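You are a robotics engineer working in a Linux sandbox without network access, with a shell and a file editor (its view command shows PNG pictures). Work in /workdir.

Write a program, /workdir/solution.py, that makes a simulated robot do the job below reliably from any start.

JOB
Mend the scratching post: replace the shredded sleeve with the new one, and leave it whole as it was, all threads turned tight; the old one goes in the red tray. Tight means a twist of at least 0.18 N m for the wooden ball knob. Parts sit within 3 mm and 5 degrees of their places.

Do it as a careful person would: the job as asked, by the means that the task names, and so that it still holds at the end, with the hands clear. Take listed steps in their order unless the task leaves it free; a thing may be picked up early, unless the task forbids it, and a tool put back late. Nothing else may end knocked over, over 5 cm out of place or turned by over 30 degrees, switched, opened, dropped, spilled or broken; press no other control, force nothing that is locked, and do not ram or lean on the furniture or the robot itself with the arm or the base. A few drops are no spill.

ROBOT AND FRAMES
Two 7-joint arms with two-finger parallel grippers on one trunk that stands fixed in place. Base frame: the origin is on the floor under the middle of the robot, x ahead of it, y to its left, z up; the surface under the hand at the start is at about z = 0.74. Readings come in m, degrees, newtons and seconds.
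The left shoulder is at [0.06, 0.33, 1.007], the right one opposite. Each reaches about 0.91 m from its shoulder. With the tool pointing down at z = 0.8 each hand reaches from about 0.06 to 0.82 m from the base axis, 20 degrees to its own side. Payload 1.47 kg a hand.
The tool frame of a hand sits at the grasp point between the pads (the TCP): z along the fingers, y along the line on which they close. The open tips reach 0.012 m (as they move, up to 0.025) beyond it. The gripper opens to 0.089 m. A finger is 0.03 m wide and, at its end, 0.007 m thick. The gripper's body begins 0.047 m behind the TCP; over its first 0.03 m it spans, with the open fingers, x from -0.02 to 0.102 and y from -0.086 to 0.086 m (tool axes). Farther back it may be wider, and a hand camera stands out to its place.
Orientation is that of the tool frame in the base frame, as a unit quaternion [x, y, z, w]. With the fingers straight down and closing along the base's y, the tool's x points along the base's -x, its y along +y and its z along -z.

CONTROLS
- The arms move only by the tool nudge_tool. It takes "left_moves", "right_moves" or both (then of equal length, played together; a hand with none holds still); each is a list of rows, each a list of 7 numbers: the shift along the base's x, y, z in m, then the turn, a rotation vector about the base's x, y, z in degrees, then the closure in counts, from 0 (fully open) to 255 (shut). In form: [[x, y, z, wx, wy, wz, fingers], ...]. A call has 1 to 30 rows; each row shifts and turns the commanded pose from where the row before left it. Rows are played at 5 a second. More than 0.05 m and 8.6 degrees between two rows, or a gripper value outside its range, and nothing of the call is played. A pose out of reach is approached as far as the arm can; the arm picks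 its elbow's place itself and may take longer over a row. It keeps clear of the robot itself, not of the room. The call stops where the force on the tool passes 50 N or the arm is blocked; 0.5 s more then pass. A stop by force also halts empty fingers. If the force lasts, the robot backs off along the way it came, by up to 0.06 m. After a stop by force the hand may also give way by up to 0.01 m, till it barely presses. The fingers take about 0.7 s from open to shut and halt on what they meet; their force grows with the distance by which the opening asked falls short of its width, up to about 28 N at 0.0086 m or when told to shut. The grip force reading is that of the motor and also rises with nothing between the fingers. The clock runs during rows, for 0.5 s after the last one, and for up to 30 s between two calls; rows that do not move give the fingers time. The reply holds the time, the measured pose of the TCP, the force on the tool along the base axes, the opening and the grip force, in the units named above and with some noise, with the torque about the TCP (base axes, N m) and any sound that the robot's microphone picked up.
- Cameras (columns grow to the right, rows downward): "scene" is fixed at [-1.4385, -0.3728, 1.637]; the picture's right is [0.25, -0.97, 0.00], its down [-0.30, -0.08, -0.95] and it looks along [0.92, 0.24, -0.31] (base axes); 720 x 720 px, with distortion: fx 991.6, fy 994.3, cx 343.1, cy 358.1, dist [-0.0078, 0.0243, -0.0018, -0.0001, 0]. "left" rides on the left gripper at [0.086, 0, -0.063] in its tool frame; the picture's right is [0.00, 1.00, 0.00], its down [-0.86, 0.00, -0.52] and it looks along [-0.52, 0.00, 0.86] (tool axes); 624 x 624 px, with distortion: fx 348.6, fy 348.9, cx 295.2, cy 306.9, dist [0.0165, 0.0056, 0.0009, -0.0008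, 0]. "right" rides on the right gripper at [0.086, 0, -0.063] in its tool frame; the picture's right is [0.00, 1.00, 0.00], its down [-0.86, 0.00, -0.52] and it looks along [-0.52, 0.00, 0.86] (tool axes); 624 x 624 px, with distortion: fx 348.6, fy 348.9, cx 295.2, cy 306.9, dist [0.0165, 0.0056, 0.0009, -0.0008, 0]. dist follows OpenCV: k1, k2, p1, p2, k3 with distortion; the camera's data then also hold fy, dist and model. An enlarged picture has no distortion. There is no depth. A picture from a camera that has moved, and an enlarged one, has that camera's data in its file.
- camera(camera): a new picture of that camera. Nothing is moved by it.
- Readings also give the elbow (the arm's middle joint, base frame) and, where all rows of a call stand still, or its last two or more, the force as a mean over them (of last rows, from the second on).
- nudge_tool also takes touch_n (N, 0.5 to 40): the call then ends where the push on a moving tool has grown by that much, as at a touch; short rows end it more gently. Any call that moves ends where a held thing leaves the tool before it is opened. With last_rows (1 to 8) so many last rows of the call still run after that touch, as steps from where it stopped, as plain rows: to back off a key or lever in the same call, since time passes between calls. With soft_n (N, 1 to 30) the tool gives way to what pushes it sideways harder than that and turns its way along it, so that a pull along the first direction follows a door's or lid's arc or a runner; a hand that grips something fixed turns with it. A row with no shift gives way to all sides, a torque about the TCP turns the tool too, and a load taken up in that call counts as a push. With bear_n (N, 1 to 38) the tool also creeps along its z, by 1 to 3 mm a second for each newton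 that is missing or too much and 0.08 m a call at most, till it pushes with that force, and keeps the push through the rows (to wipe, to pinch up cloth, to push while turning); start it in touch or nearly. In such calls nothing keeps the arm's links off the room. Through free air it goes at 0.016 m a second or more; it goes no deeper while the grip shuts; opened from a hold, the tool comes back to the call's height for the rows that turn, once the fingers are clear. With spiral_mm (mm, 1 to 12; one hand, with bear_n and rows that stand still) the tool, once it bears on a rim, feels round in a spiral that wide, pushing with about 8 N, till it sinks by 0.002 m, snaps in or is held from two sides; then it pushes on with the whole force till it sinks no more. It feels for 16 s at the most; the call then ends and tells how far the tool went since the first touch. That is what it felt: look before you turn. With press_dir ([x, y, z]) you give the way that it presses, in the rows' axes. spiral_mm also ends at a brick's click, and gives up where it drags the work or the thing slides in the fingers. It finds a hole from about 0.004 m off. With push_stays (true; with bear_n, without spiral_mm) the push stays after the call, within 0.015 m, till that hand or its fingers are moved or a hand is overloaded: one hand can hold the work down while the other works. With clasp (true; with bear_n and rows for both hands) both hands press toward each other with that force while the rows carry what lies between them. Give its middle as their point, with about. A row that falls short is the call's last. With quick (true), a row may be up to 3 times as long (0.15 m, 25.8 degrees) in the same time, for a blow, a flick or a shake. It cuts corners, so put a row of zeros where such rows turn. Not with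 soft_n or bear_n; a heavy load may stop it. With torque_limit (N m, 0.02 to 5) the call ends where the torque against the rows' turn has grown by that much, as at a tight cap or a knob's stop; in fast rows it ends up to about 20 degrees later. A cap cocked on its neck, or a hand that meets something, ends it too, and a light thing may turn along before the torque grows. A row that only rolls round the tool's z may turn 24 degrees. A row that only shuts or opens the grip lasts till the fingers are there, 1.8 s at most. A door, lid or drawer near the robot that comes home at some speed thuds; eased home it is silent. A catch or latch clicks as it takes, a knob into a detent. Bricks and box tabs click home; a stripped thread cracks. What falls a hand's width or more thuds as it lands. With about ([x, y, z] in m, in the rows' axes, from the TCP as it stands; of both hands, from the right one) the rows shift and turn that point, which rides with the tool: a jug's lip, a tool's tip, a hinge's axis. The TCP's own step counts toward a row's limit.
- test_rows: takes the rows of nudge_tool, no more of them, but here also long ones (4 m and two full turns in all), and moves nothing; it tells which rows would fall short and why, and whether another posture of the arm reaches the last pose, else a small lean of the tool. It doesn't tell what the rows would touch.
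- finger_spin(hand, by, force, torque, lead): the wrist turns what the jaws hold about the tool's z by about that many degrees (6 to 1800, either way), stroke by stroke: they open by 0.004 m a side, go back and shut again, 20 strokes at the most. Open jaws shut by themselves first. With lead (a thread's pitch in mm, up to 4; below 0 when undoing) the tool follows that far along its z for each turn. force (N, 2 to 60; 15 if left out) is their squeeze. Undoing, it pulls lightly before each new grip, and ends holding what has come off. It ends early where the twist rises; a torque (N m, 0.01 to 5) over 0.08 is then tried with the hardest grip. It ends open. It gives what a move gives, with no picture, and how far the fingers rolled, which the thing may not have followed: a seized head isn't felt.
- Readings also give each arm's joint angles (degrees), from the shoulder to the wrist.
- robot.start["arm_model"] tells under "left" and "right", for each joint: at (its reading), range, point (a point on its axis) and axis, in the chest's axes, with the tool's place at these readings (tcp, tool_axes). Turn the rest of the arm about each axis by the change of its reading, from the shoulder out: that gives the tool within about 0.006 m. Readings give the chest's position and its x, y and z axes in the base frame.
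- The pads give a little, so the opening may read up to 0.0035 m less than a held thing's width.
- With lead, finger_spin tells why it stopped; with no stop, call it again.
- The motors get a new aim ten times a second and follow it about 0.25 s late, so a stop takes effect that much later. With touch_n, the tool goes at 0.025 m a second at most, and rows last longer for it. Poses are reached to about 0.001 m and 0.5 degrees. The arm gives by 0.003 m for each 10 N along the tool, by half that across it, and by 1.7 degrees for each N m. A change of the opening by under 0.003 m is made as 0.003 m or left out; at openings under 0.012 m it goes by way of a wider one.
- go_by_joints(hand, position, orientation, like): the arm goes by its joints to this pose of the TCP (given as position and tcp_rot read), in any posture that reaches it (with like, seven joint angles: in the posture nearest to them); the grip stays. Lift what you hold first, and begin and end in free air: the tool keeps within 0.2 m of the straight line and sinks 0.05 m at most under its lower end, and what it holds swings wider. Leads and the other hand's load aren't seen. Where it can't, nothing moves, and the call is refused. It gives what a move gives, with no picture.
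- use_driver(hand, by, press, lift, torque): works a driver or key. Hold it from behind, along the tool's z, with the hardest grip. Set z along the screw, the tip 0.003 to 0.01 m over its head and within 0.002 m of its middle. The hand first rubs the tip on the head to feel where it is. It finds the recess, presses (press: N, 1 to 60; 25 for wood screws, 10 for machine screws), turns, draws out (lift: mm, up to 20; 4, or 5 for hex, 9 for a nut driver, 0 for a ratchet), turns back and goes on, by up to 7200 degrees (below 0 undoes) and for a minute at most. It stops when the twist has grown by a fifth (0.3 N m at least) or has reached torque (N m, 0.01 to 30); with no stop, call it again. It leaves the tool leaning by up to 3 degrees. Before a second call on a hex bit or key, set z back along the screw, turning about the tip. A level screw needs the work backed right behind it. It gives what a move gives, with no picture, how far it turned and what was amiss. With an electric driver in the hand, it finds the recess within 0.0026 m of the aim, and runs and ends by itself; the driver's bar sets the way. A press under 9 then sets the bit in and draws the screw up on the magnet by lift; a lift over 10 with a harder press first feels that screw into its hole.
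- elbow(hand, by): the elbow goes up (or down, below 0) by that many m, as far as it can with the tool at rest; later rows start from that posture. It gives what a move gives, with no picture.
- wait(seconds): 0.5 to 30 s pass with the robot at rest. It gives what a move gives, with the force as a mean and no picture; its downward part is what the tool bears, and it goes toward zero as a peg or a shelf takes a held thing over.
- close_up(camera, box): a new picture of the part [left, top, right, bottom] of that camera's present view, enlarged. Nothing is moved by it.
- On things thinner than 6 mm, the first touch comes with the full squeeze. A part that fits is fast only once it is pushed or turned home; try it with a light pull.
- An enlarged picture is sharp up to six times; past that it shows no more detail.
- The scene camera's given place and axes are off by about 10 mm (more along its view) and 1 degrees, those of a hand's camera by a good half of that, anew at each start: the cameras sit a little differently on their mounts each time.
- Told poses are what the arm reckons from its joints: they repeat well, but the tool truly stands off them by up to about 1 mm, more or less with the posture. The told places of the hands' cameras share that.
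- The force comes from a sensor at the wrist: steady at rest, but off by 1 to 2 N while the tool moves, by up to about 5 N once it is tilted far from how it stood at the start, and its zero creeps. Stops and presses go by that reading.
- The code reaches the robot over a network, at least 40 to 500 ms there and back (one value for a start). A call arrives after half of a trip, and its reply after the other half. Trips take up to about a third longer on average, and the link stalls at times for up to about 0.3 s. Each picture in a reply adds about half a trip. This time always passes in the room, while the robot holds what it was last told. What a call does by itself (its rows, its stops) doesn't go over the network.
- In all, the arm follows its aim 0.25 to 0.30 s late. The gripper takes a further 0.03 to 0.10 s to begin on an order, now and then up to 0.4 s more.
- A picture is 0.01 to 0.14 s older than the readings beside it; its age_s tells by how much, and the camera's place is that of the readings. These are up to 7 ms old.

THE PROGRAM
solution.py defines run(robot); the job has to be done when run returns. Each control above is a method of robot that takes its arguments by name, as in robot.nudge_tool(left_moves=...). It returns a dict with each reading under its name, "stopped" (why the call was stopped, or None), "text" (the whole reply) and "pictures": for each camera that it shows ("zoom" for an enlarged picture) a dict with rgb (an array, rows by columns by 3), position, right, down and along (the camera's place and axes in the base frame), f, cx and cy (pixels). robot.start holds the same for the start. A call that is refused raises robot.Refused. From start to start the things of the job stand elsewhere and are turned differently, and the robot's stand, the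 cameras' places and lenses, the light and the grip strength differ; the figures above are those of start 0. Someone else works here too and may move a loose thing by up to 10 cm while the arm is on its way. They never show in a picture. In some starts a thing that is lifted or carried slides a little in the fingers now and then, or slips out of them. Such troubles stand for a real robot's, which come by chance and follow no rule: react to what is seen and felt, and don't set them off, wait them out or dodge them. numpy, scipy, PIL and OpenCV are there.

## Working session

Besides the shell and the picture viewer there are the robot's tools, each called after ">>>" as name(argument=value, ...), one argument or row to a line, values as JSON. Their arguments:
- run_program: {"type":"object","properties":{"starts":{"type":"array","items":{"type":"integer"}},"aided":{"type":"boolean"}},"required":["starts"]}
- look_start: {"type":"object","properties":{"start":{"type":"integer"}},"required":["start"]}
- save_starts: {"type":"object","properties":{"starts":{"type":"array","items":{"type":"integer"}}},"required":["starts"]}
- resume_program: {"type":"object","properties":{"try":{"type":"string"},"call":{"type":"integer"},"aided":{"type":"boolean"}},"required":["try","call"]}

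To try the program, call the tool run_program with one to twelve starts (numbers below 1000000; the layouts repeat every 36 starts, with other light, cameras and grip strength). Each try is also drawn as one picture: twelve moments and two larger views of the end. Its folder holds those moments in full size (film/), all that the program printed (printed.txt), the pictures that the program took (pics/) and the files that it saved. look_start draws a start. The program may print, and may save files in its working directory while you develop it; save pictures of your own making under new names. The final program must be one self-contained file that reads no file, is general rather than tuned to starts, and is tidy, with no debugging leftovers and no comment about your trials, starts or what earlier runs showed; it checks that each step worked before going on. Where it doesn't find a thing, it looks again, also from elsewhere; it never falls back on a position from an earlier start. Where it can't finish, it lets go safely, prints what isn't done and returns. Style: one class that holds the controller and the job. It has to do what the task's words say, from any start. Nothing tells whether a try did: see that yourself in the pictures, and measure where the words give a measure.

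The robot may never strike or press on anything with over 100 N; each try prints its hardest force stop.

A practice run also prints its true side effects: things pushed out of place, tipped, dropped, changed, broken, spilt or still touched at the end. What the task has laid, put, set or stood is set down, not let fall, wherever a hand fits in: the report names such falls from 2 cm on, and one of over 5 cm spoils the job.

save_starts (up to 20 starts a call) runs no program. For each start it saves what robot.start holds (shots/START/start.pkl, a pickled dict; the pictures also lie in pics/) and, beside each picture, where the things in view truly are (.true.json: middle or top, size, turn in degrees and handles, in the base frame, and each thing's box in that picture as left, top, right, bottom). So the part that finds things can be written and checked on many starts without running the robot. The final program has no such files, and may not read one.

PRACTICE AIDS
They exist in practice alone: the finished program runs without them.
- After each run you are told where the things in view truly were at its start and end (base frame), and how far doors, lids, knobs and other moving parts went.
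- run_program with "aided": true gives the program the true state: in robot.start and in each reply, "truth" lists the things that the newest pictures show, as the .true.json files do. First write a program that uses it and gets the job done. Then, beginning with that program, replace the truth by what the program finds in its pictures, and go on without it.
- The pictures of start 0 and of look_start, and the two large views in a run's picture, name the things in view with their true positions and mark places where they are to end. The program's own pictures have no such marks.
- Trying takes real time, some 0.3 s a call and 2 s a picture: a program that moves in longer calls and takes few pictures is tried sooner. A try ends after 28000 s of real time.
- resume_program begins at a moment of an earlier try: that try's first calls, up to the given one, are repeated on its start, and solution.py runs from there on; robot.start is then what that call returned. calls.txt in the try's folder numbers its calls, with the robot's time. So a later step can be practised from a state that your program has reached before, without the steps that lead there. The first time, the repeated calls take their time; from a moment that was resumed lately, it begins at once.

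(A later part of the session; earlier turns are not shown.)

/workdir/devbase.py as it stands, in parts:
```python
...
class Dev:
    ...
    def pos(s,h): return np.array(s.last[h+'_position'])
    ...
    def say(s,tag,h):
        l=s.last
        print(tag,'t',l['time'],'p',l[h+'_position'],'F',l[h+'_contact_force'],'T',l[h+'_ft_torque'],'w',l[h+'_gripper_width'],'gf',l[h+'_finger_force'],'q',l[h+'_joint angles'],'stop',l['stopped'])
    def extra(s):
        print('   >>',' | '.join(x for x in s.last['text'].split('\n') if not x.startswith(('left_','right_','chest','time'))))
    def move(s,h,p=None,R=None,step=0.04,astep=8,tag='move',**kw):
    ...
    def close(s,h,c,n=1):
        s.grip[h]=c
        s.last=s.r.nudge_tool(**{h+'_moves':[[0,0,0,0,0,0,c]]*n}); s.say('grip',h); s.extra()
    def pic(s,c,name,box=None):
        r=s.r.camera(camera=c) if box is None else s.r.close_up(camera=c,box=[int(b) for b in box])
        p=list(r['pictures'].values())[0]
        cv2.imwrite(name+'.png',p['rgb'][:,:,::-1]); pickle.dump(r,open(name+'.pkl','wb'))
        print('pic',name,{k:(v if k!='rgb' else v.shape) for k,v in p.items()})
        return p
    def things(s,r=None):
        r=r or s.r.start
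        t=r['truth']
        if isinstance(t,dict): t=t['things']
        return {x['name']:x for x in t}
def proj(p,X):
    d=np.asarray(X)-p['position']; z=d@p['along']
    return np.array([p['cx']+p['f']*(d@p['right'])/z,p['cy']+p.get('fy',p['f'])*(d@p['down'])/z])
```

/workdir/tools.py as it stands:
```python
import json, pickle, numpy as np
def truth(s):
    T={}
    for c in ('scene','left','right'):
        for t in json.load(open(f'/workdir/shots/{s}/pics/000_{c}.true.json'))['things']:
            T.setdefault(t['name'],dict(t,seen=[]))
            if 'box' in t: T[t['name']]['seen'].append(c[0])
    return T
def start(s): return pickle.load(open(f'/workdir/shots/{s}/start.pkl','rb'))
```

View /workdir/v/a.png

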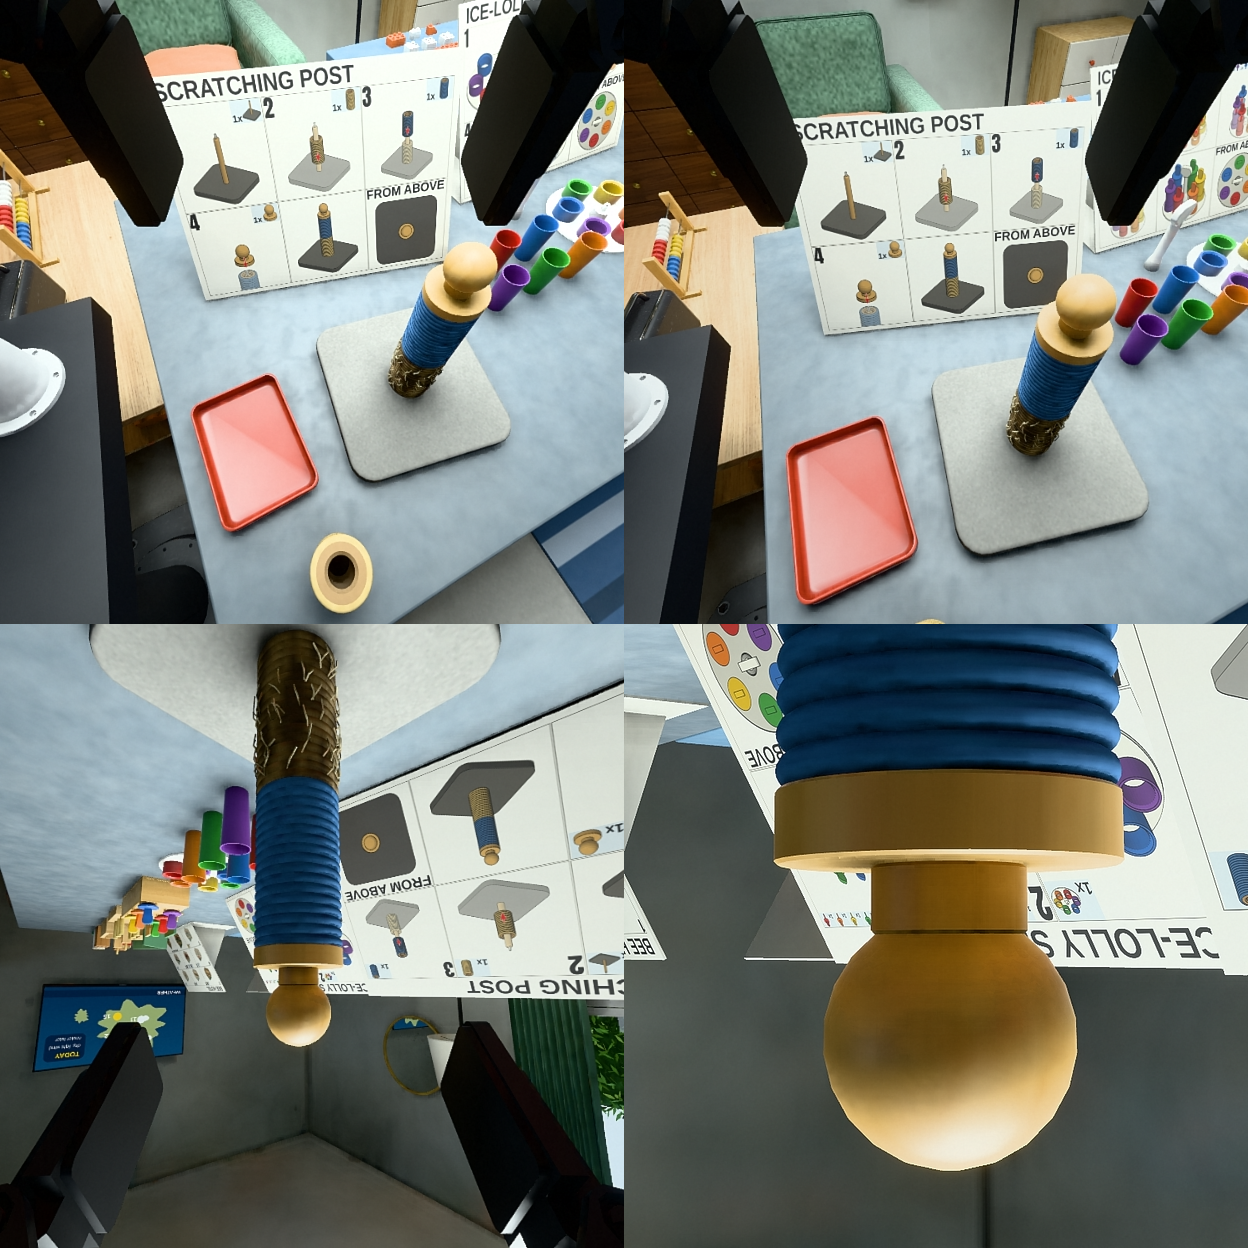

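```bash
cd /workdir; cat > kin.py <<'E'
import numpy as np
from scipy.spatial.transform import Rotation as Rot
from tools import *
def orient(yaw, tilt=0.0):
    return (Rot.from_euler('z',yaw,degrees=True)*Rot.from_euler('y',180-tilt,degrees=True)).as_matrix()
class Arm:
    def __init__(s,S,h):
        m=S['arm_model'][h]
        C=np.array(S['chest axes']).T; o=np.array(S['chest position'])
        s.at=np.radians(m['at']); s.lim=np.radians(m['range'])
        s.pt=np.array(m['point'])@C.T+o; s.ax=np.array(m['axis'])@C.T; s.ax/=np.linalg.norm(s.ax,axis=1)[:,None]
        s.tcp=C@np.array(m['tcp'])+o; s.R0=C@np.array(m['tool_axes']).T
    def fk(s,q):
        Rs=Rot.from_rotvec(s.ax*(q-s.at)[:,None]).as_matrix()
        R=np.eye(3); t=np.zeros(3); P=[];A=[]
        for i in range(7):
            P.append(R@s.pt[i]+t); A.append(R@s.ax[i])
            t=t+R@(s.pt[i]-Rs[i]@s.pt[i]); R=R@Rs[i]
        return R@s.tcp+t,R@s.R0,np.array(P),np.array(A)
    def ik(s,p,R,q0,margin=3,n=60):
        q=q0.copy(); lo=s.lim[:,0]+np.radians(margin); hi=s.lim[:,1]-np.radians(margin)
        for it in range(n):
            t,Rr,P,A=s.fk(q)
            e=np.r_[p-t,0.3*Rot.from_matrix(R@Rr.T).as_rotvec()]
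            if np.linalg.norm(e)<2e-4: return q,True
            J=np.vstack([np.cross(A,t-P).T,0.3*A.T])
            free=np.ones(7)
            for _ in range(2):
                Jf=J*free
                dq=Jf.T@np.linalg.solve(Jf@Jf.T+1e-4*np.eye(6),e)
                free=free*~(((q>=hi)&(dq>0))|((q<=lo)&(dq<0)))
            dq*=min(1,0.4/np.abs(dq).max())
            q=np.clip(q+dq,lo,hi)
        return q,False
if __name__=='__main__':
    S=start(0); A=Arm(S,'right')
    print(A.fk(np.radians([-29.0, 102.9, 117.7, 131.8, -123.4, 90.0, -129.5]))[:3])
    np.set_printoptions(precision=4,suppress=True)
    print(A.fk(np.zeros(7)))
    print(Arm(S,'left').fk(np.zeros(7)))
    for s in range(36):
        T=truth(s); k=np.array(T['wooden ball knob']['centre'][:2]); n=np.array(T['new sleeve']['centre'][:2]); t=np.array(T['post scrap']['top'][:2])
        sl=np.array([0.06,0.33]); sr=np.array([0.06,-0.33])
        f=lambda v:'%.3f/%4.0f'%(np.linalg.norm(v),np.degrees(np.arctan2(v[1],v[0])))
        print(s,'post L',f(k-sl),'R',f(k-sr),' new L',f(n-sl),'R',f(n-sr),' tray L',f(t-sl),'R',f(t-sr), 'post-new %.3f post-tray %.3f new-tray %.3f'%(np.linalg.norm(k-n),np.linalg.norm(k-t),np.linalg.norm(n-t)))
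E
python3 kin.py
```

```text
(array([0.48193449, 0.05858804, 1.02025062]), array([[-0.49582163, -0.64217159,  0.58461671],
       [-0.41396881,  0.76655981,  0.49093425],
       [-0.76340772,  0.00140263, -0.64591581]]), array([[ 0.059901  , -0.329818  ,  1.0071    ],
       [ 0.059901  , -0.329818  ,  1.0071    ],
       [ 0.30963709, -0.46839921,  0.94169387],
       [ 0.33696849, -0.43046253,  0.96547776],
       [ 0.35132658, -0.12758081,  1.14269527],
       [ 0.35132658, -0.12758081,  1.14269527],
       [ 0.39434427, -0.01494662,  1.11700111]]))
(array([-0.0412, -0.3298,  1.8895]), array([[-1.    , -0.    , -0.0001],
       [ 0.    , -1.    ,  0.    ],
       [-0.0001,  0.    ,  1.    ]]), array([[ 0.0599, -0.3298,  1.0071],
       [ 0.0599, -0.3298,  1.0071],
       [ 0.0599, -0.3299,  1.3001],
       [ 0.1124, -0.3298,  1.3002],
       [ 0.0348, -0.3298,  1.6427],
       [ 0.0348, -0.3298,  1.6427],
       [-0.0412, -0.3298,  1.7397]]), array([[ 0.    ,  0.    ,  1.    ],
       [ 0.0003,  1.    ,  0.    ],
       [-0.    , -0.    ,  1.    ],
       [ 0.0002,  1.    , -0.    ],
       [-0.0001,  0.    ,  1.    ],
       [ 0.0001,  1.    ,  0.    ],
       [-0.0001,  0.    ,  1.    ]]))
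(array([-0.0409,  0.3301,  1.8893]), array([[-1.    , -0.0002,  0.0001],
       [ 0.0002, -1.    , -0.    ],
       [ 0.0001, -0.    ,  1.    ]]), array([[ 0.0601,  0.3302,  1.0071],
       [ 0.0601,  0.3302,  1.0071],
       [ 0.0601,  0.3302,  1.3001],
       [ 0.1126,  0.3302,  1.3   ],
       [ 0.0351,  0.3302,  1.6425],
       [ 0.0351,  0.3302,  1.6425],
       [-0.0409,  0.3302,  1.7395]]), array([[ 0.    ,  0.    , -1.    ],
       [ 0.0003,  1.    ,  0.    ],
       [-0.    , -0.    , -1.    ],
       [ 0.0003,  1.    ,  0.    ],
       [-0.0001,  0.    , -1.    ],
       [ 0.0002,  1.    , -0.    ],
       [-0.0001,  0.    , -1.    ]]))
0 post L 0.550/ -21 R 0.691/  42  new L 0.492/ -46 R 0.459/  42  tray L 0.351/ -35 R 0.544/  58 post-new 0.232 post-tray 0.224 new-tray 0.164
1 post L 0.590/ -27 R 0.660/  37  new L 0.609/ -50 R 0.441/  27  tray L 0.348/ -31 R 0.564/  58 post-new 0.239 post-tray 0.245 new-tray 0.299
2 post L 0.588/ -25 R 0.670/  38  new L 0.528/ -54 R 0.392/  37  tray L 0.402/ -42 R 0.489/  53 post-new 0.278 post-tray 0.235 new-tray 0.155
3 post L 0.695/ -35 R 0.622/  24  new L 0.417/ -43 R 0.482/  51  tray L 0.471/ -24 R 0.633/  47 post-new 0.287 post-tray 0.250 new-tray 0.155
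4 post L 0.673/ -38 R 0.587/  25  new L 0.582/ -53 R 0.398/  29  tray L 0.402/ -37 R 0.525/  52 post-new 0.192 post-tray 0.270 new-tray 0.224
5 post L 0.512/ -23 R 0.660/  44  new L 0.360/ -51 R 0.441/  59  tray L 0.289/ -28 R 0.581/  64 post-new 0.261 post-tray 0.226 new-tray 0.147
6 post L 0.582/ -24 R 0.683/  39  new L 0.559/ -51 R 0.417/  33  tray L 0.431/ -44 R 0.474/  49 post-new 0.272 post-tray 0.234 new-tray 0.141
7 post L 0.736/ -40 R 0.589/  18  new L 0.628/ -59 R 0.342/  21  tray L 0.486/ -45 R 0.469/  43 post-new 0.248 post-tray 0.254 new-tray 0.199
8 post L 0.559/ -25 R 0.660/  40  new L 0.536/ -51 R 0.414/  36  tray L 0.378/ -40 R 0.509/  55 post-new 0.248 post-tray 0.216 new-tray 0.182
9 post L 0.624/ -18 R 0.757/  38  new L 0.491/ -48 R 0.440/  42  tray L 0.373/ -27 R 0.593/  56 post-new 0.320 post-tray 0.263 new-tray 0.197
10 post L 0.562/ -26 R 0.657/  40  new L 0.408/ -44 R 0.479/  52  tray L 0.305/ -27 R 0.585/  62 post-new 0.216 post-tray 0.257 new-tray 0.143
11 post L 0.561/ -16 R 0.741/  43  new L 0.438/ -41 R 0.499/  48  tray L 0.346/ -23 R 0.616/  59 post-new 0.249 post-tray 0.222 new-tray 0.154
12 post L 0.480/  -8 R 0.759/  51  new L 0.444/ -36 R 0.535/  48  tray L 0.250/  -8 R 0.671/  68 post-new 0.227 post-tray 0.230 new-tray 0.252
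13 post L 0.590/ -17 R 0.748/  41  new L 0.443/ -41 R 0.495/  48  tray L 0.375/ -24 R 0.613/  56 post-new 0.263 post-tray 0.223 new-tray 0.141
14 post L 0.575/ -33 R 0.590/  36  new L 0.468/ -56 R 0.380/  46  tray L 0.343/ -39 R 0.516/  59 post-new 0.227 post-tray 0.237 new-tray 0.170
15 post L 0.617/ -28 R 0.663/  34  new L 0.567/ -49 R 0.440/  32  tray L 0.436/ -39 R 0.512/  49 post-new 0.225 post-tray 0.209 new-tray 0.156
16 post L 0.602/ -37 R 0.568/  32  new L 0.530/ -59 R 0.339/  37  tray L 0.385/ -54 R 0.415/  57 post-new 0.232 post-tray 0.260 new-tray 0.151
17 post L 0.549/ -25 R 0.653/  41  new L 0.468/ -50 R 0.425/  45  tray L 0.336/ -33 R 0.555/  59 post-new 0.232 post-tray 0.220 new-tray 0.178
18 post L 0.559/ -21 R 0.696/  41  new L 0.621/ -40 R 0.546/  29  tray L 0.444/ -49 R 0.436/  48 post-new 0.203 post-tray 0.268 new-tray 0.197
19 post L 0.610/ -21 R 0.722/  38  new L 0.444/ -45 R 0.466/  48  tray L 0.373/ -28 R 0.584/  56 post-new 0.275 post-tray 0.245 new-tray 0.139
20 post L 0.612/ -31 R 0.629/  33  new L 0.509/ -61 R 0.327/  41  tray L 0.434/ -44 R 0.473/  49 post-new 0.307 post-tray 0.214 new-tray 0.156
21 post L 0.531/ -21 R 0.686/  44  new L 0.418/ -52 R 0.416/  52  tray L 0.324/ -34 R 0.550/  61 post-new 0.282 post-tray 0.228 new-tray 0.152
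22 post L 0.546/ -31 R 0.602/  39  new L 0.540/ -61 R 0.326/  36  tray L 0.399/ -54 R 0.412/  55 post-new 0.277 post-tray 0.237 new-tray 0.151
23 post L 0.691/ -31 R 0.670/  27  new L 0.549/ -54 R 0.391/  34  tray L 0.442/ -38 R 0.518/  48 post-new 0.285 post-tray 0.260 new-tray 0.169
24 post L 0.591/ -22 R 0.698/  39  new L 0.468/ -47 R 0.451/  45  tray L 0.373/ -30 R 0.576/  56 post-new 0.254 post-tray 0.225 new-tray 0.158
25 post L 0.699/ -40 R 0.575/  21  new L 0.593/ -60 R 0.327/  26  tray L 0.471/ -49 R 0.438/  45 post-new 0.251 post-tray 0.243 new-tray 0.163
26 post L 0.566/ -27 R 0.641/  38  new L 0.640/ -44 R 0.509/  25  tray L 0.356/ -33 R 0.556/  57 post-new 0.188 post-tray 0.213 new-tray 0.299
27 post L 0.612/ -35 R 0.591/  32  new L 0.576/ -56 R 0.367/  30  tray L 0.360/ -40 R 0.507/  57 post-new 0.225 post-tray 0.256 new-tray 0.249
28 post L 0.719/ -42 R 0.559/  18  new L 0.604/ -65 R 0.279/  24  tray L 0.494/ -43 R 0.489/  42 post-new 0.283 post-tray 0.225 new-tray 0.240
29 post L 0.597/ -29 R 0.642/  35  new L 0.497/ -52 R 0.403/  41  tray L 0.374/ -39 R 0.512/  56 post-new 0.244 post-tray 0.239 new-tray 0.158
30 post L 0.646/ -29 R 0.661/  31  new L 0.468/ -51 R 0.419/  45  tray L 0.432/ -22 R 0.638/  51 post-new 0.273 post-tray 0.224 new-tray 0.226
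31 post L 0.719/ -33 R 0.662/  24  new L 0.553/ -56 R 0.365/  33  tray L 0.482/ -40 R 0.506/  43 post-new 0.306 post-tray 0.249 new-tray 0.161
32 post L 0.625/ -31 R 0.634/  32  new L 0.425/ -51 R 0.423/  51  tray L 0.408/ -26 R 0.603/  53 post-new 0.270 post-tray 0.221 new-tray 0.180
33 post L 0.712/ -37 R 0.612/  22  new L 0.628/ -58 R 0.352/  21  tray L 0.513/ -46 R 0.463/  39 post-new 0.260 post-tray 0.217 new-tray 0.171
34 post L 0.663/ -36 R 0.602/  27  new L 0.493/ -50 R 0.429/  42  tray L 0.439/ -22 R 0.645/  51 post-new 0.217 post-tray 0.262 new-tray 0.231
35 post L 0.687/ -40 R 0.571/  23  new L 0.545/ -63 R 0.300/  35  tray L 0.480/ -47 R 0.450/  43 post-new 0.286 post-tray 0.219 new-tray 0.159
```

```bash
cd /workdir; cat devbase.py > solution.py; cat >> solution.py <<'E'
def run(robot):
    d=Dev(robot)
    T=d.things()
    k=np.array(T['wooden ball knob']['centre'])
    d.move('right',[0.40,-0.2,1.12],orient(0,0))
    d.move('right',[k[0]-0.10,k[1]-0.16,1.0],orient(55,50))
    d.move('left',[0.45,0.2,1.12],orient(90,0))
    d.move('left',[0.45,0.2,1.12],orient(160,0))
    d.move('left',[k[0],k[1],1.08])
    d.pic('left','top0')
    d.move('left',[k[0],k[1],1.010])
    d.pic('left','top1')
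    d.close('left',255)
    d.pic('left','top2')
    p=d.pic('right','side0')
    u=proj(p,[k[0],k[1],0.99]); box=[u[0]-60,u[1]-60,u[0]+60,u[1]+60]
    d.pic('right','side1',box)
    for i in range(5):
        d.last=robot.finger_spin(hand='left',by=-360,lead=-1.5,force=30); d.say('spin','left'); d.extra()
        d.pic('right','spin%d'%i,box)
        if d.last['left_finger_force']>5: break
E
```

```text
(no output)
```

>>> run_program(
  starts=[0],
  aided=true,
)

```text
start 0: the program ran to its end; ended at 188 s after 22 calls; force stops 0; side effects: none; picture: runs/004_start0/film.png
truly, at the start (base frame, m): scratching post base middle [0.573, 0.133, 0.861], turned -6.0 degrees; new sleeve middle [0.402, -0.024, 0.791], turned -179.0 degrees; blue sleeve middle [0.573, 0.133, 0.917], turned -6.0 degrees; wooden ball knob middle [0.573, 0.133, 0.997], turned -6.0 degrees; shredded sleeve middle [0.573, 0.133, 0.815], turned -6.0 degrees; post scrap top [0.349, 0.131, 0.744], turned 4.0 degrees; red tray middle [0.349, 0.131, 0.752], turned 4.0 degrees
truly, at the end (base frame, m): scratching post base middle [0.573, 0.133, 0.861], turned -6.0 degrees; new sleeve middle [0.402, -0.024, 0.791], turned -179.0 degrees; blue sleeve middle [0.573, 0.133, 0.917], turned -6.0 degrees; wooden ball knob middle [0.573, 0.133, 1.004], turned -7.0 degrees; shredded sleeve middle [0.573, 0.133, 0.815], turned -6.0 degrees; yellow lolly mould middle [0.735, 0.26, 0.779], turned 4.0 degrees; purple lolly mould middle [0.777, 0.202, 0.779], turned 4.0 degrees; red tray middle [0.349, 0.131, 0.752], turned 4.0 degrees; leaflet middle [0.561, 0.44, 0.873], turned -10.0 degrees; red lolly mould middle [0.811, 0.265, 0.779], turned 4.0 degrees; green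 lolly mould middle [0.853, 0.207, 0.779], turned 4.0 degrees; blue lolly mould middle [0.886, 0.27, 0.779], turned 4.0 degrees; orange lolly mould middle [0.928, 0.212, 0.779], turned 4.0 degrees
[-0.8173,  0.5763, -0.0024]), 'down': array([0.0865, 0.1268, 0.9882]), 'along': array([ 0.5698,  0.8074, -0.1534]), 'f': 1814.5, 'cx': 234.9, 'cy': -51.5, 'age_s': 0.03, 'rgb': (624, 624, 3)}
spin t 45.7 p [0.573, 0.1328, 1.0101] F [-0.1, 0.2, 0.2] T [-0.03, -0.01, 0.0] w 0.0572 gf 0.1 q [61.0, 19.9, -48.0, 91.4, 15.1, 75.5, 170.4] stop None
   >> fingers rolled: -360.0 | strokes: 3
pic spin0 {'position': array([ 0.414 , -0.1138,  0.9766]), 'right': array([-0.8174,  0.5762, -0.0025]), 'down': array([0.0863, 0.1268, 0.9882]), 'along': array([ 0.5697,  0.8074, -0.1534]), 'f': 1814.5, 'cx': 234.9, 'cy': -51.5, 'age_s': 0.028, 'rgb': (624, 624, 3)}
spin t 81.0 p [0.5727, 0.1328, 1.012] F [0.2, 0.2, 0.2] T [-0.04, 0.04, 0.0] w 0.0572 gf 0.0 q [60.5, 19.7, -47.6, 91.2, 15.2, 75.9, 170.3] stop None
   >> fingers rolled: -360.0 | strokes: 3
pic spin1 {'position': array([ 0.414 , -0.1138,  0.9766]), 'right': array([-0.8173,  0.5762, -0.0025]), 'down': array([0.0863, 0.1268, 0.9882]), 'along': array([ 0.5697,  0.8074, -0.1534]), 'f': 1814.5, 'cx': 234.9, 'cy': -51.5, 'age_s': 0.032, 'rgb': (624, 624, 3)}
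spin t 116.4 p [0.5729, 0.133, 1.0129] F [-0.2, -0.1, -0.2] T [0.02, -0.02, 0.0] w 0.0572 gf 0.0 q [61.1, 19.8, -48.1, 91.0, 14.9, 76.0, 170.5] stop None
   >> fingers rolled: -360.0 | strokes: 3
pic spin2 {'position': array([ 0.414 , -0.1138,  0.9766]), 'right': array([-0.8174,  0.5762, -0.0025]), 'down': array([0.0864, 0.1268, 0.9882]), 'along': array([ 0.5697,  0.8074, -0.1534]), 'f': 1814.5, 'cx': 234.9, 'cy': -51.5, 'age_s': 0.035, 'rgb': (624, 624, 3)}
spin t 151.7 p [0.5731, 0.1327, 1.0151] F [-0.4, 0.1, 0.1] T [-0.02, -0.05, -0.01] w 0.0572 gf 0.1 q [60.4, 20.2, -47.9, 90.1, 15.7, 77.0, 170.1] stop None
   >> fingers rolled: -360.0 | strokes: 3
pic spin3 {'position': array([ 0.414 , -0.1138,  0.9766]), 'right': array([-0.8173,  0.5762, -0.0025]), 'down': array([0.0864, 0.1268, 0.9882]), 'along': array([ 0.5697,  0.8074, -0.1534]), 'f': 1814.5, 'cx': 234.9, 'cy': -51.5, 'age_s': 0.039, 'rgb': (624, 624, 3)}
spin t 186.8 p [0.5725, 0.133, 1.0171] F [-0.1, 0.2, -0.4] T [-0.01, 0.0, 0.0] w 0.0572 gf 0.0 q [60.3, 19.9, -47.5, 90.0, 14.9, 77.2, 170.8] stop None
   >> fingers rolled: -360.0 | strokes: 3
pic spin4 {'position': array([ 0.414 , -0.1138,  0.9766]), 'right': array([-0.8173,  0.5762, -0.0025]), 'down': array([0.0864, 0.1268, 0.9882]), 'along': array([ 0.5697,  0.8074, -0.1534]), 'f': 1814.5, 'cx': 234.9, 'cy': -51.5, 'age_s': 0.03, 'rgb': (624, 624, 3)}
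```

```bash
cd /workdir/runs/004_start0; grep -v '^pic' printed.txt | cut -c1-300 | head -16; python3 -c "
import cv2,numpy as np
ims=[cv2.resize(cv2.imread(n+'.png'),(500,500)) for n in ['top0','top1','top2','side0','side1','spin4']]
cv2.imwrite('/workdir/v/a.png',np.vstack([np.hstack(ims[:3]),np.hstack(ims[3:])]))"
```

```text
move t 1.6 p [0.3998, -0.1995, 1.1197] F [-0.3, 0.5, -0.1] T [-0.07, -0.05, -0.01] w 0.0888 gf 0.1 q [30.4, -21.4, -7.3, 112.9, -2.6, 88.4, -156.4] stop None
   >> right joints allow a turn about the tool's z of: [360.0, -20.0]
move t 4.5 p [0.473, -0.0282, 1.0004] F [-0.7, 0.5, -1.2] T [0.05, -0.13, -0.09] w 0.0888 gf 0.1 q [98.9, -28.9, -71.7, 145.6, -41.8, 0.6, -175.0] stop None
   >> right joints allow a turn about the tool's z of: [360.0, -20.0]
move t 7.8 p [0.4508, 0.2002, 1.1194] F [0.0, 0.1, -0.2] T [-0.02, 0.0, 0.0] w 0.0888 gf 0.1 q [46.5, -13.6, -23.9, 104.8, -5.6, 87.5, -66.4] stop None
   >> left joints allow a turn about the tool's z of: [110.0, -240.0]
move t 10.5 p [0.4496, 0.2006, 1.1203] F [0.1, 0.0, -0.3] T [0.0, 0.01, 0.0] w 0.0888 gf 0.1 q [37.4, -12.9, -16.4, 104.7, -3.5, 87.6, 1.3] stop None
   >> left joints allow a turn about the tool's z of: [180.0, -180.0]
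move t 13.0 p [0.5727, 0.1337, 1.0813] F [0.2, 0.1, -0.1] T [-0.01, 0.03, 0.0] w 0.0888 gf 0.1 q [38.7, 15.6, -21.8, 79.6, 5.9, 85.8, -3.1] stop None
   >> left joints allow a turn about the tool's z of: [170.0, -180.0]
move t 15.7 p [0.5736, 0.1318, 1.0086] F [0.2, 0.2, 0.1] T [-0.02, 0.03, 0.0] w 0.0888 gf 0.0 q [39.0, 15.3, -20.8, 91.9, 5.7, 73.8, -3.0] stop None
   >> left joints allow a turn about the tool's z of: [170.0, -210.0]
grip t 18.3 p [0.5741, 0.1328, 1.009] F [2.7, 0.1, 0.0] T [0.03, 0.02, -0.06] w 0.0388 gf 27.1 q [39.0, 15.2, -20.9, 92.0, 5.7, 73.7, -3.0] stop None
   >> left joints allow a turn about the tool's z of: [170.0, -210.0]
spin t 45.7 p [0.573, 0.1328, 1.0101] F [-0.1, 0.2, 0.2] T [-0.03, -0.01, 0.0] w 0.0572 gf 0.1 q [61.0, 19.9, -48.0, 91.4, 15.1, 75.5, 170.4] stop None
   >> fingers rolled: -360.0 | strokes: 3
```

View /workdir/v/a.png

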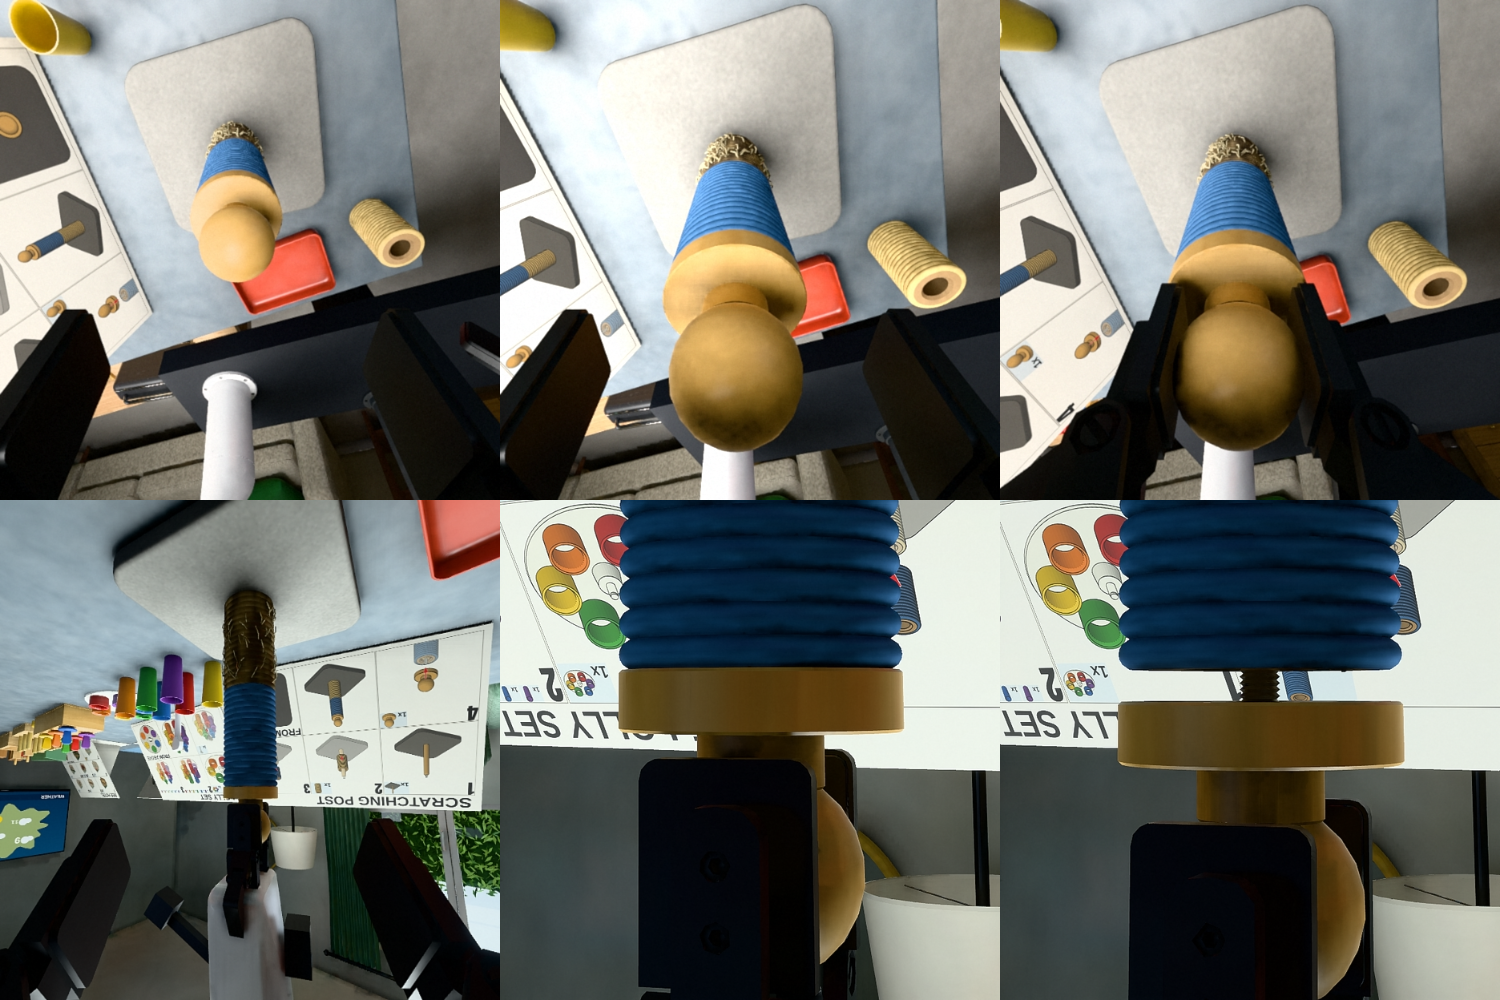

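```bash
cd /workdir; cat devbase.py > solution.py; cat >> solution.py <<'E'
def run(robot):
    d=Dev(robot)
    k=np.array([0.573,0.133,0.997])
    p=d.pic('right','side0')
    u=proj(p,[k[0],k[1],0.99]); box=[u[0]-60,u[1]-60,u[0]+60,u[1]+60]
    d.last=robot.finger_spin(hand='left',by=-1800,lead=-1.25,force=30); d.say('spin','left'); d.extra()
    d.pic('right','spin0',box)
    if d.last['left_finger_force']<5:
        d.last=robot.finger_spin(hand='left',by=-1800,lead=-1.25,force=30); d.say('spin','left'); d.extra()
    d.pic('right','spin1',box)
    d.grip['left']=255
    d.move('left',d.pos('left')+[0,0,0.02],step=0.005)
    d.last=robot.wait(seconds=1); d.say('wait','left')
    d.pic('right','spin2',box)
    d.pic('left','held')
E
```

```text
(no output)
```

>>> resume_program(
  try="004_start0",
  call=22,
  aided=true,
)

```text
start 0: the program ran to its end; ended at 253 s after 8 calls; force stops 0; side effects: post knob is still touched; picture: runs/005_start0/film.png
truly, at the start (base frame, m): scratching post base middle [0.573, 0.133, 0.861], turned -6.0 degrees; new sleeve middle [0.402, -0.024, 0.791], turned -179.0 degrees; blue sleeve middle [0.573, 0.133, 0.917], turned -6.0 degrees; wooden ball knob middle [0.573, 0.133, 0.997], turned -6.0 degrees; shredded sleeve middle [0.573, 0.133, 0.815], turned -6.0 degrees; post scrap top [0.349, 0.131, 0.744], turned 4.0 degrees; red tray middle [0.349, 0.131, 0.752], turned 4.0 degrees
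truly, at the end (base frame, m): scratching post base middle [0.573, 0.133, 0.861], turned -6.0 degrees; new sleeve middle [0.402, -0.024, 0.791], turned -179.0 degrees; blue sleeve middle [0.573, 0.133, 0.917], turned -6.0 degrees; wooden ball knob middle [0.573, 0.132, 1.03], turned -157.0 degrees; shredded sleeve middle [0.573, 0.133, 0.815], turned -6.0 degrees; red tray middle [0.349, 0.131, 0.752], turned 4.0 degrees; yellow lolly mould middle [0.735, 0.26, 0.779], turned 4.0 degrees; purple lolly mould middle [0.777, 0.202, 0.779], turned 4.0 degrees; leaflet middle [0.561, 0.44, 0.873], turned -10.0 degrees; red lolly mould middle [0.811, 0.265, 0.779], turned 4.0 degrees; green lolly mould middle [0.853, 0.207, 0.779], turned 4.0 degrees; blue lolly mould middle [0.886, 0.27, 0.779], turned 4.0 degrees
pic side0 {'position': array([ 0.4139, -0.1137,  0.9765]), 'right': array([-0.8171,  0.5764, -0.0023]), 'down': array([0.0866, 0.1266, 0.9882]), 'along': array([ 0.5698,  0.8073, -0.1534]), 'f': 348.6, 'cx': 295.2, 'cy': 306.9, 'fy': 348.9, 'dist': array([ 0.0165,  0.0056,  0.0009, -0.0008,  0.    ]), 'model': 'radial', 'age_s': 0.019, 'rgb': (624, 624, 3)}
spin t 246.6 p [0.573, 0.133, 1.0248] F [0.0, -0.2, -0.6] T [0.05, 0.01, 0.0] w 0.0392 gf 27.6 q [69.7, 25.8, -62.5, 88.0, 23.5, 80.9, 175.3] stop it has come off its thread and is still held
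   >> fingers rolled: -610.0 | strokes: 6 | stopped: it has come off its thread and is still held
pic spin0 {'position': array([ 0.4139, -0.1137,  0.9765]), 'right': array([-0.8171,  0.5765, -0.0023]), 'down': array([0.0866, 0.1266, 0.9882]), 'along': array([ 0.5698,  0.8073, -0.1534]), 'f': 1813.3, 'cx': 240.3, 'cy': -51.2, 'age_s': 0.033, 'rgb': (624, 624, 3)}
pic spin1 {'position': array([ 0.4139, -0.1137,  0.9764]), 'right': array([-0.8171,  0.5764, -0.0023]), 'down': array([0.0866, 0.1267, 0.9882]), 'along': array([ 0.5698,  0.8073, -0.1534]), 'f': 1813.3, 'cx': 240.3, 'cy': -51.2, 'age_s': 0.032, 'rgb': (624, 624, 3)}
move t 249.6 p [0.5728, 0.1323, 1.0452] F [-0.1, -0.1, -0.6] T [0.03, -0.01, -0.01] w 0.0392 gf 27.8 q [68.8, 25.5, -62.5, 84.7, 23.1, 84.0, 175.8] stop None
   >> left joints allow a turn about the tool's z of: [360.0, -20.0]
wait t 251.5 p [0.5728, 0.1322, 1.0449] F [-0.1, -0.2, -0.7] T [0.04, 0.0, -0.01] w 0.0392 gf 27.7 q [68.9, 25.5, -62.5, 84.7, 23.1, 84.0, 175.8] stop None
pic spin2 {'position': array([ 0.4139, -0.1137,  0.9765]), 'right': array([-0.8171,  0.5765, -0.0022]), 'down': array([0.0866, 0.1266, 0.9882]), 'along': array([ 0.5699,  0.8073, -0.1534]), 'f': 1813.3, 'cx': 240.3, 'cy': -51.2, 'age_s': 0.032, 'rgb': (624, 624, 3)}
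pic held {'position': array([0.4896, 0.1479, 1.1086]), 'right': array([ 0.1784,  0.984 , -0.0082]), 'down': array([ 0.8482, -0.1496,  0.508 ]), 'along': array([ 0.4986, -0.0976, -0.8613]), 'f': 348.6, 'cx': 295.2, 'cy': 306.9, 'fy': 348.9, 'dist': array([ 0.0165,  0.0056,  0.0009, -0.0008,  0.    ]), 'model': 'radial', 'age_s': 0.021, 'rgb': (624, 624, 3)}
```

```bash
cd /workdir; ls runs; cd runs/$(ls runs | tail -1); grep -v '^pic' printed.txt | cut -c1-400 | head -16; python3 -c "
import cv2,numpy as np
ims=[cv2.resize(cv2.imread(n+'.png'),(500,500)) for n in ['spin1','spin2','held']]
cv2.imwrite('/workdir/v/a.png',np.hstack(ims[:3]))"
```

```text
003_start0
004_start0
005_start0
spin t 246.6 p [0.573, 0.133, 1.0248] F [0.0, -0.2, -0.6] T [0.05, 0.01, 0.0] w 0.0392 gf 27.6 q [69.7, 25.8, -62.5, 88.0, 23.5, 80.9, 175.3] stop it has come off its thread and is still held
   >> fingers rolled: -610.0 | strokes: 6 | stopped: it has come off its thread and is still held
move t 249.6 p [0.5728, 0.1323, 1.0452] F [-0.1, -0.1, -0.6] T [0.03, -0.01, -0.01] w 0.0392 gf 27.8 q [68.8, 25.5, -62.5, 84.7, 23.1, 84.0, 175.8] stop None
   >> left joints allow a turn about the tool's z of: [360.0, -20.0]
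wait t 251.5 p [0.5728, 0.1322, 1.0449] F [-0.1, -0.2, -0.7] T [0.04, 0.0, -0.01] w 0.0392 gf 27.7 q [68.9, 25.5, -62.5, 84.7, 23.1, 84.0, 175.8] stop None
```

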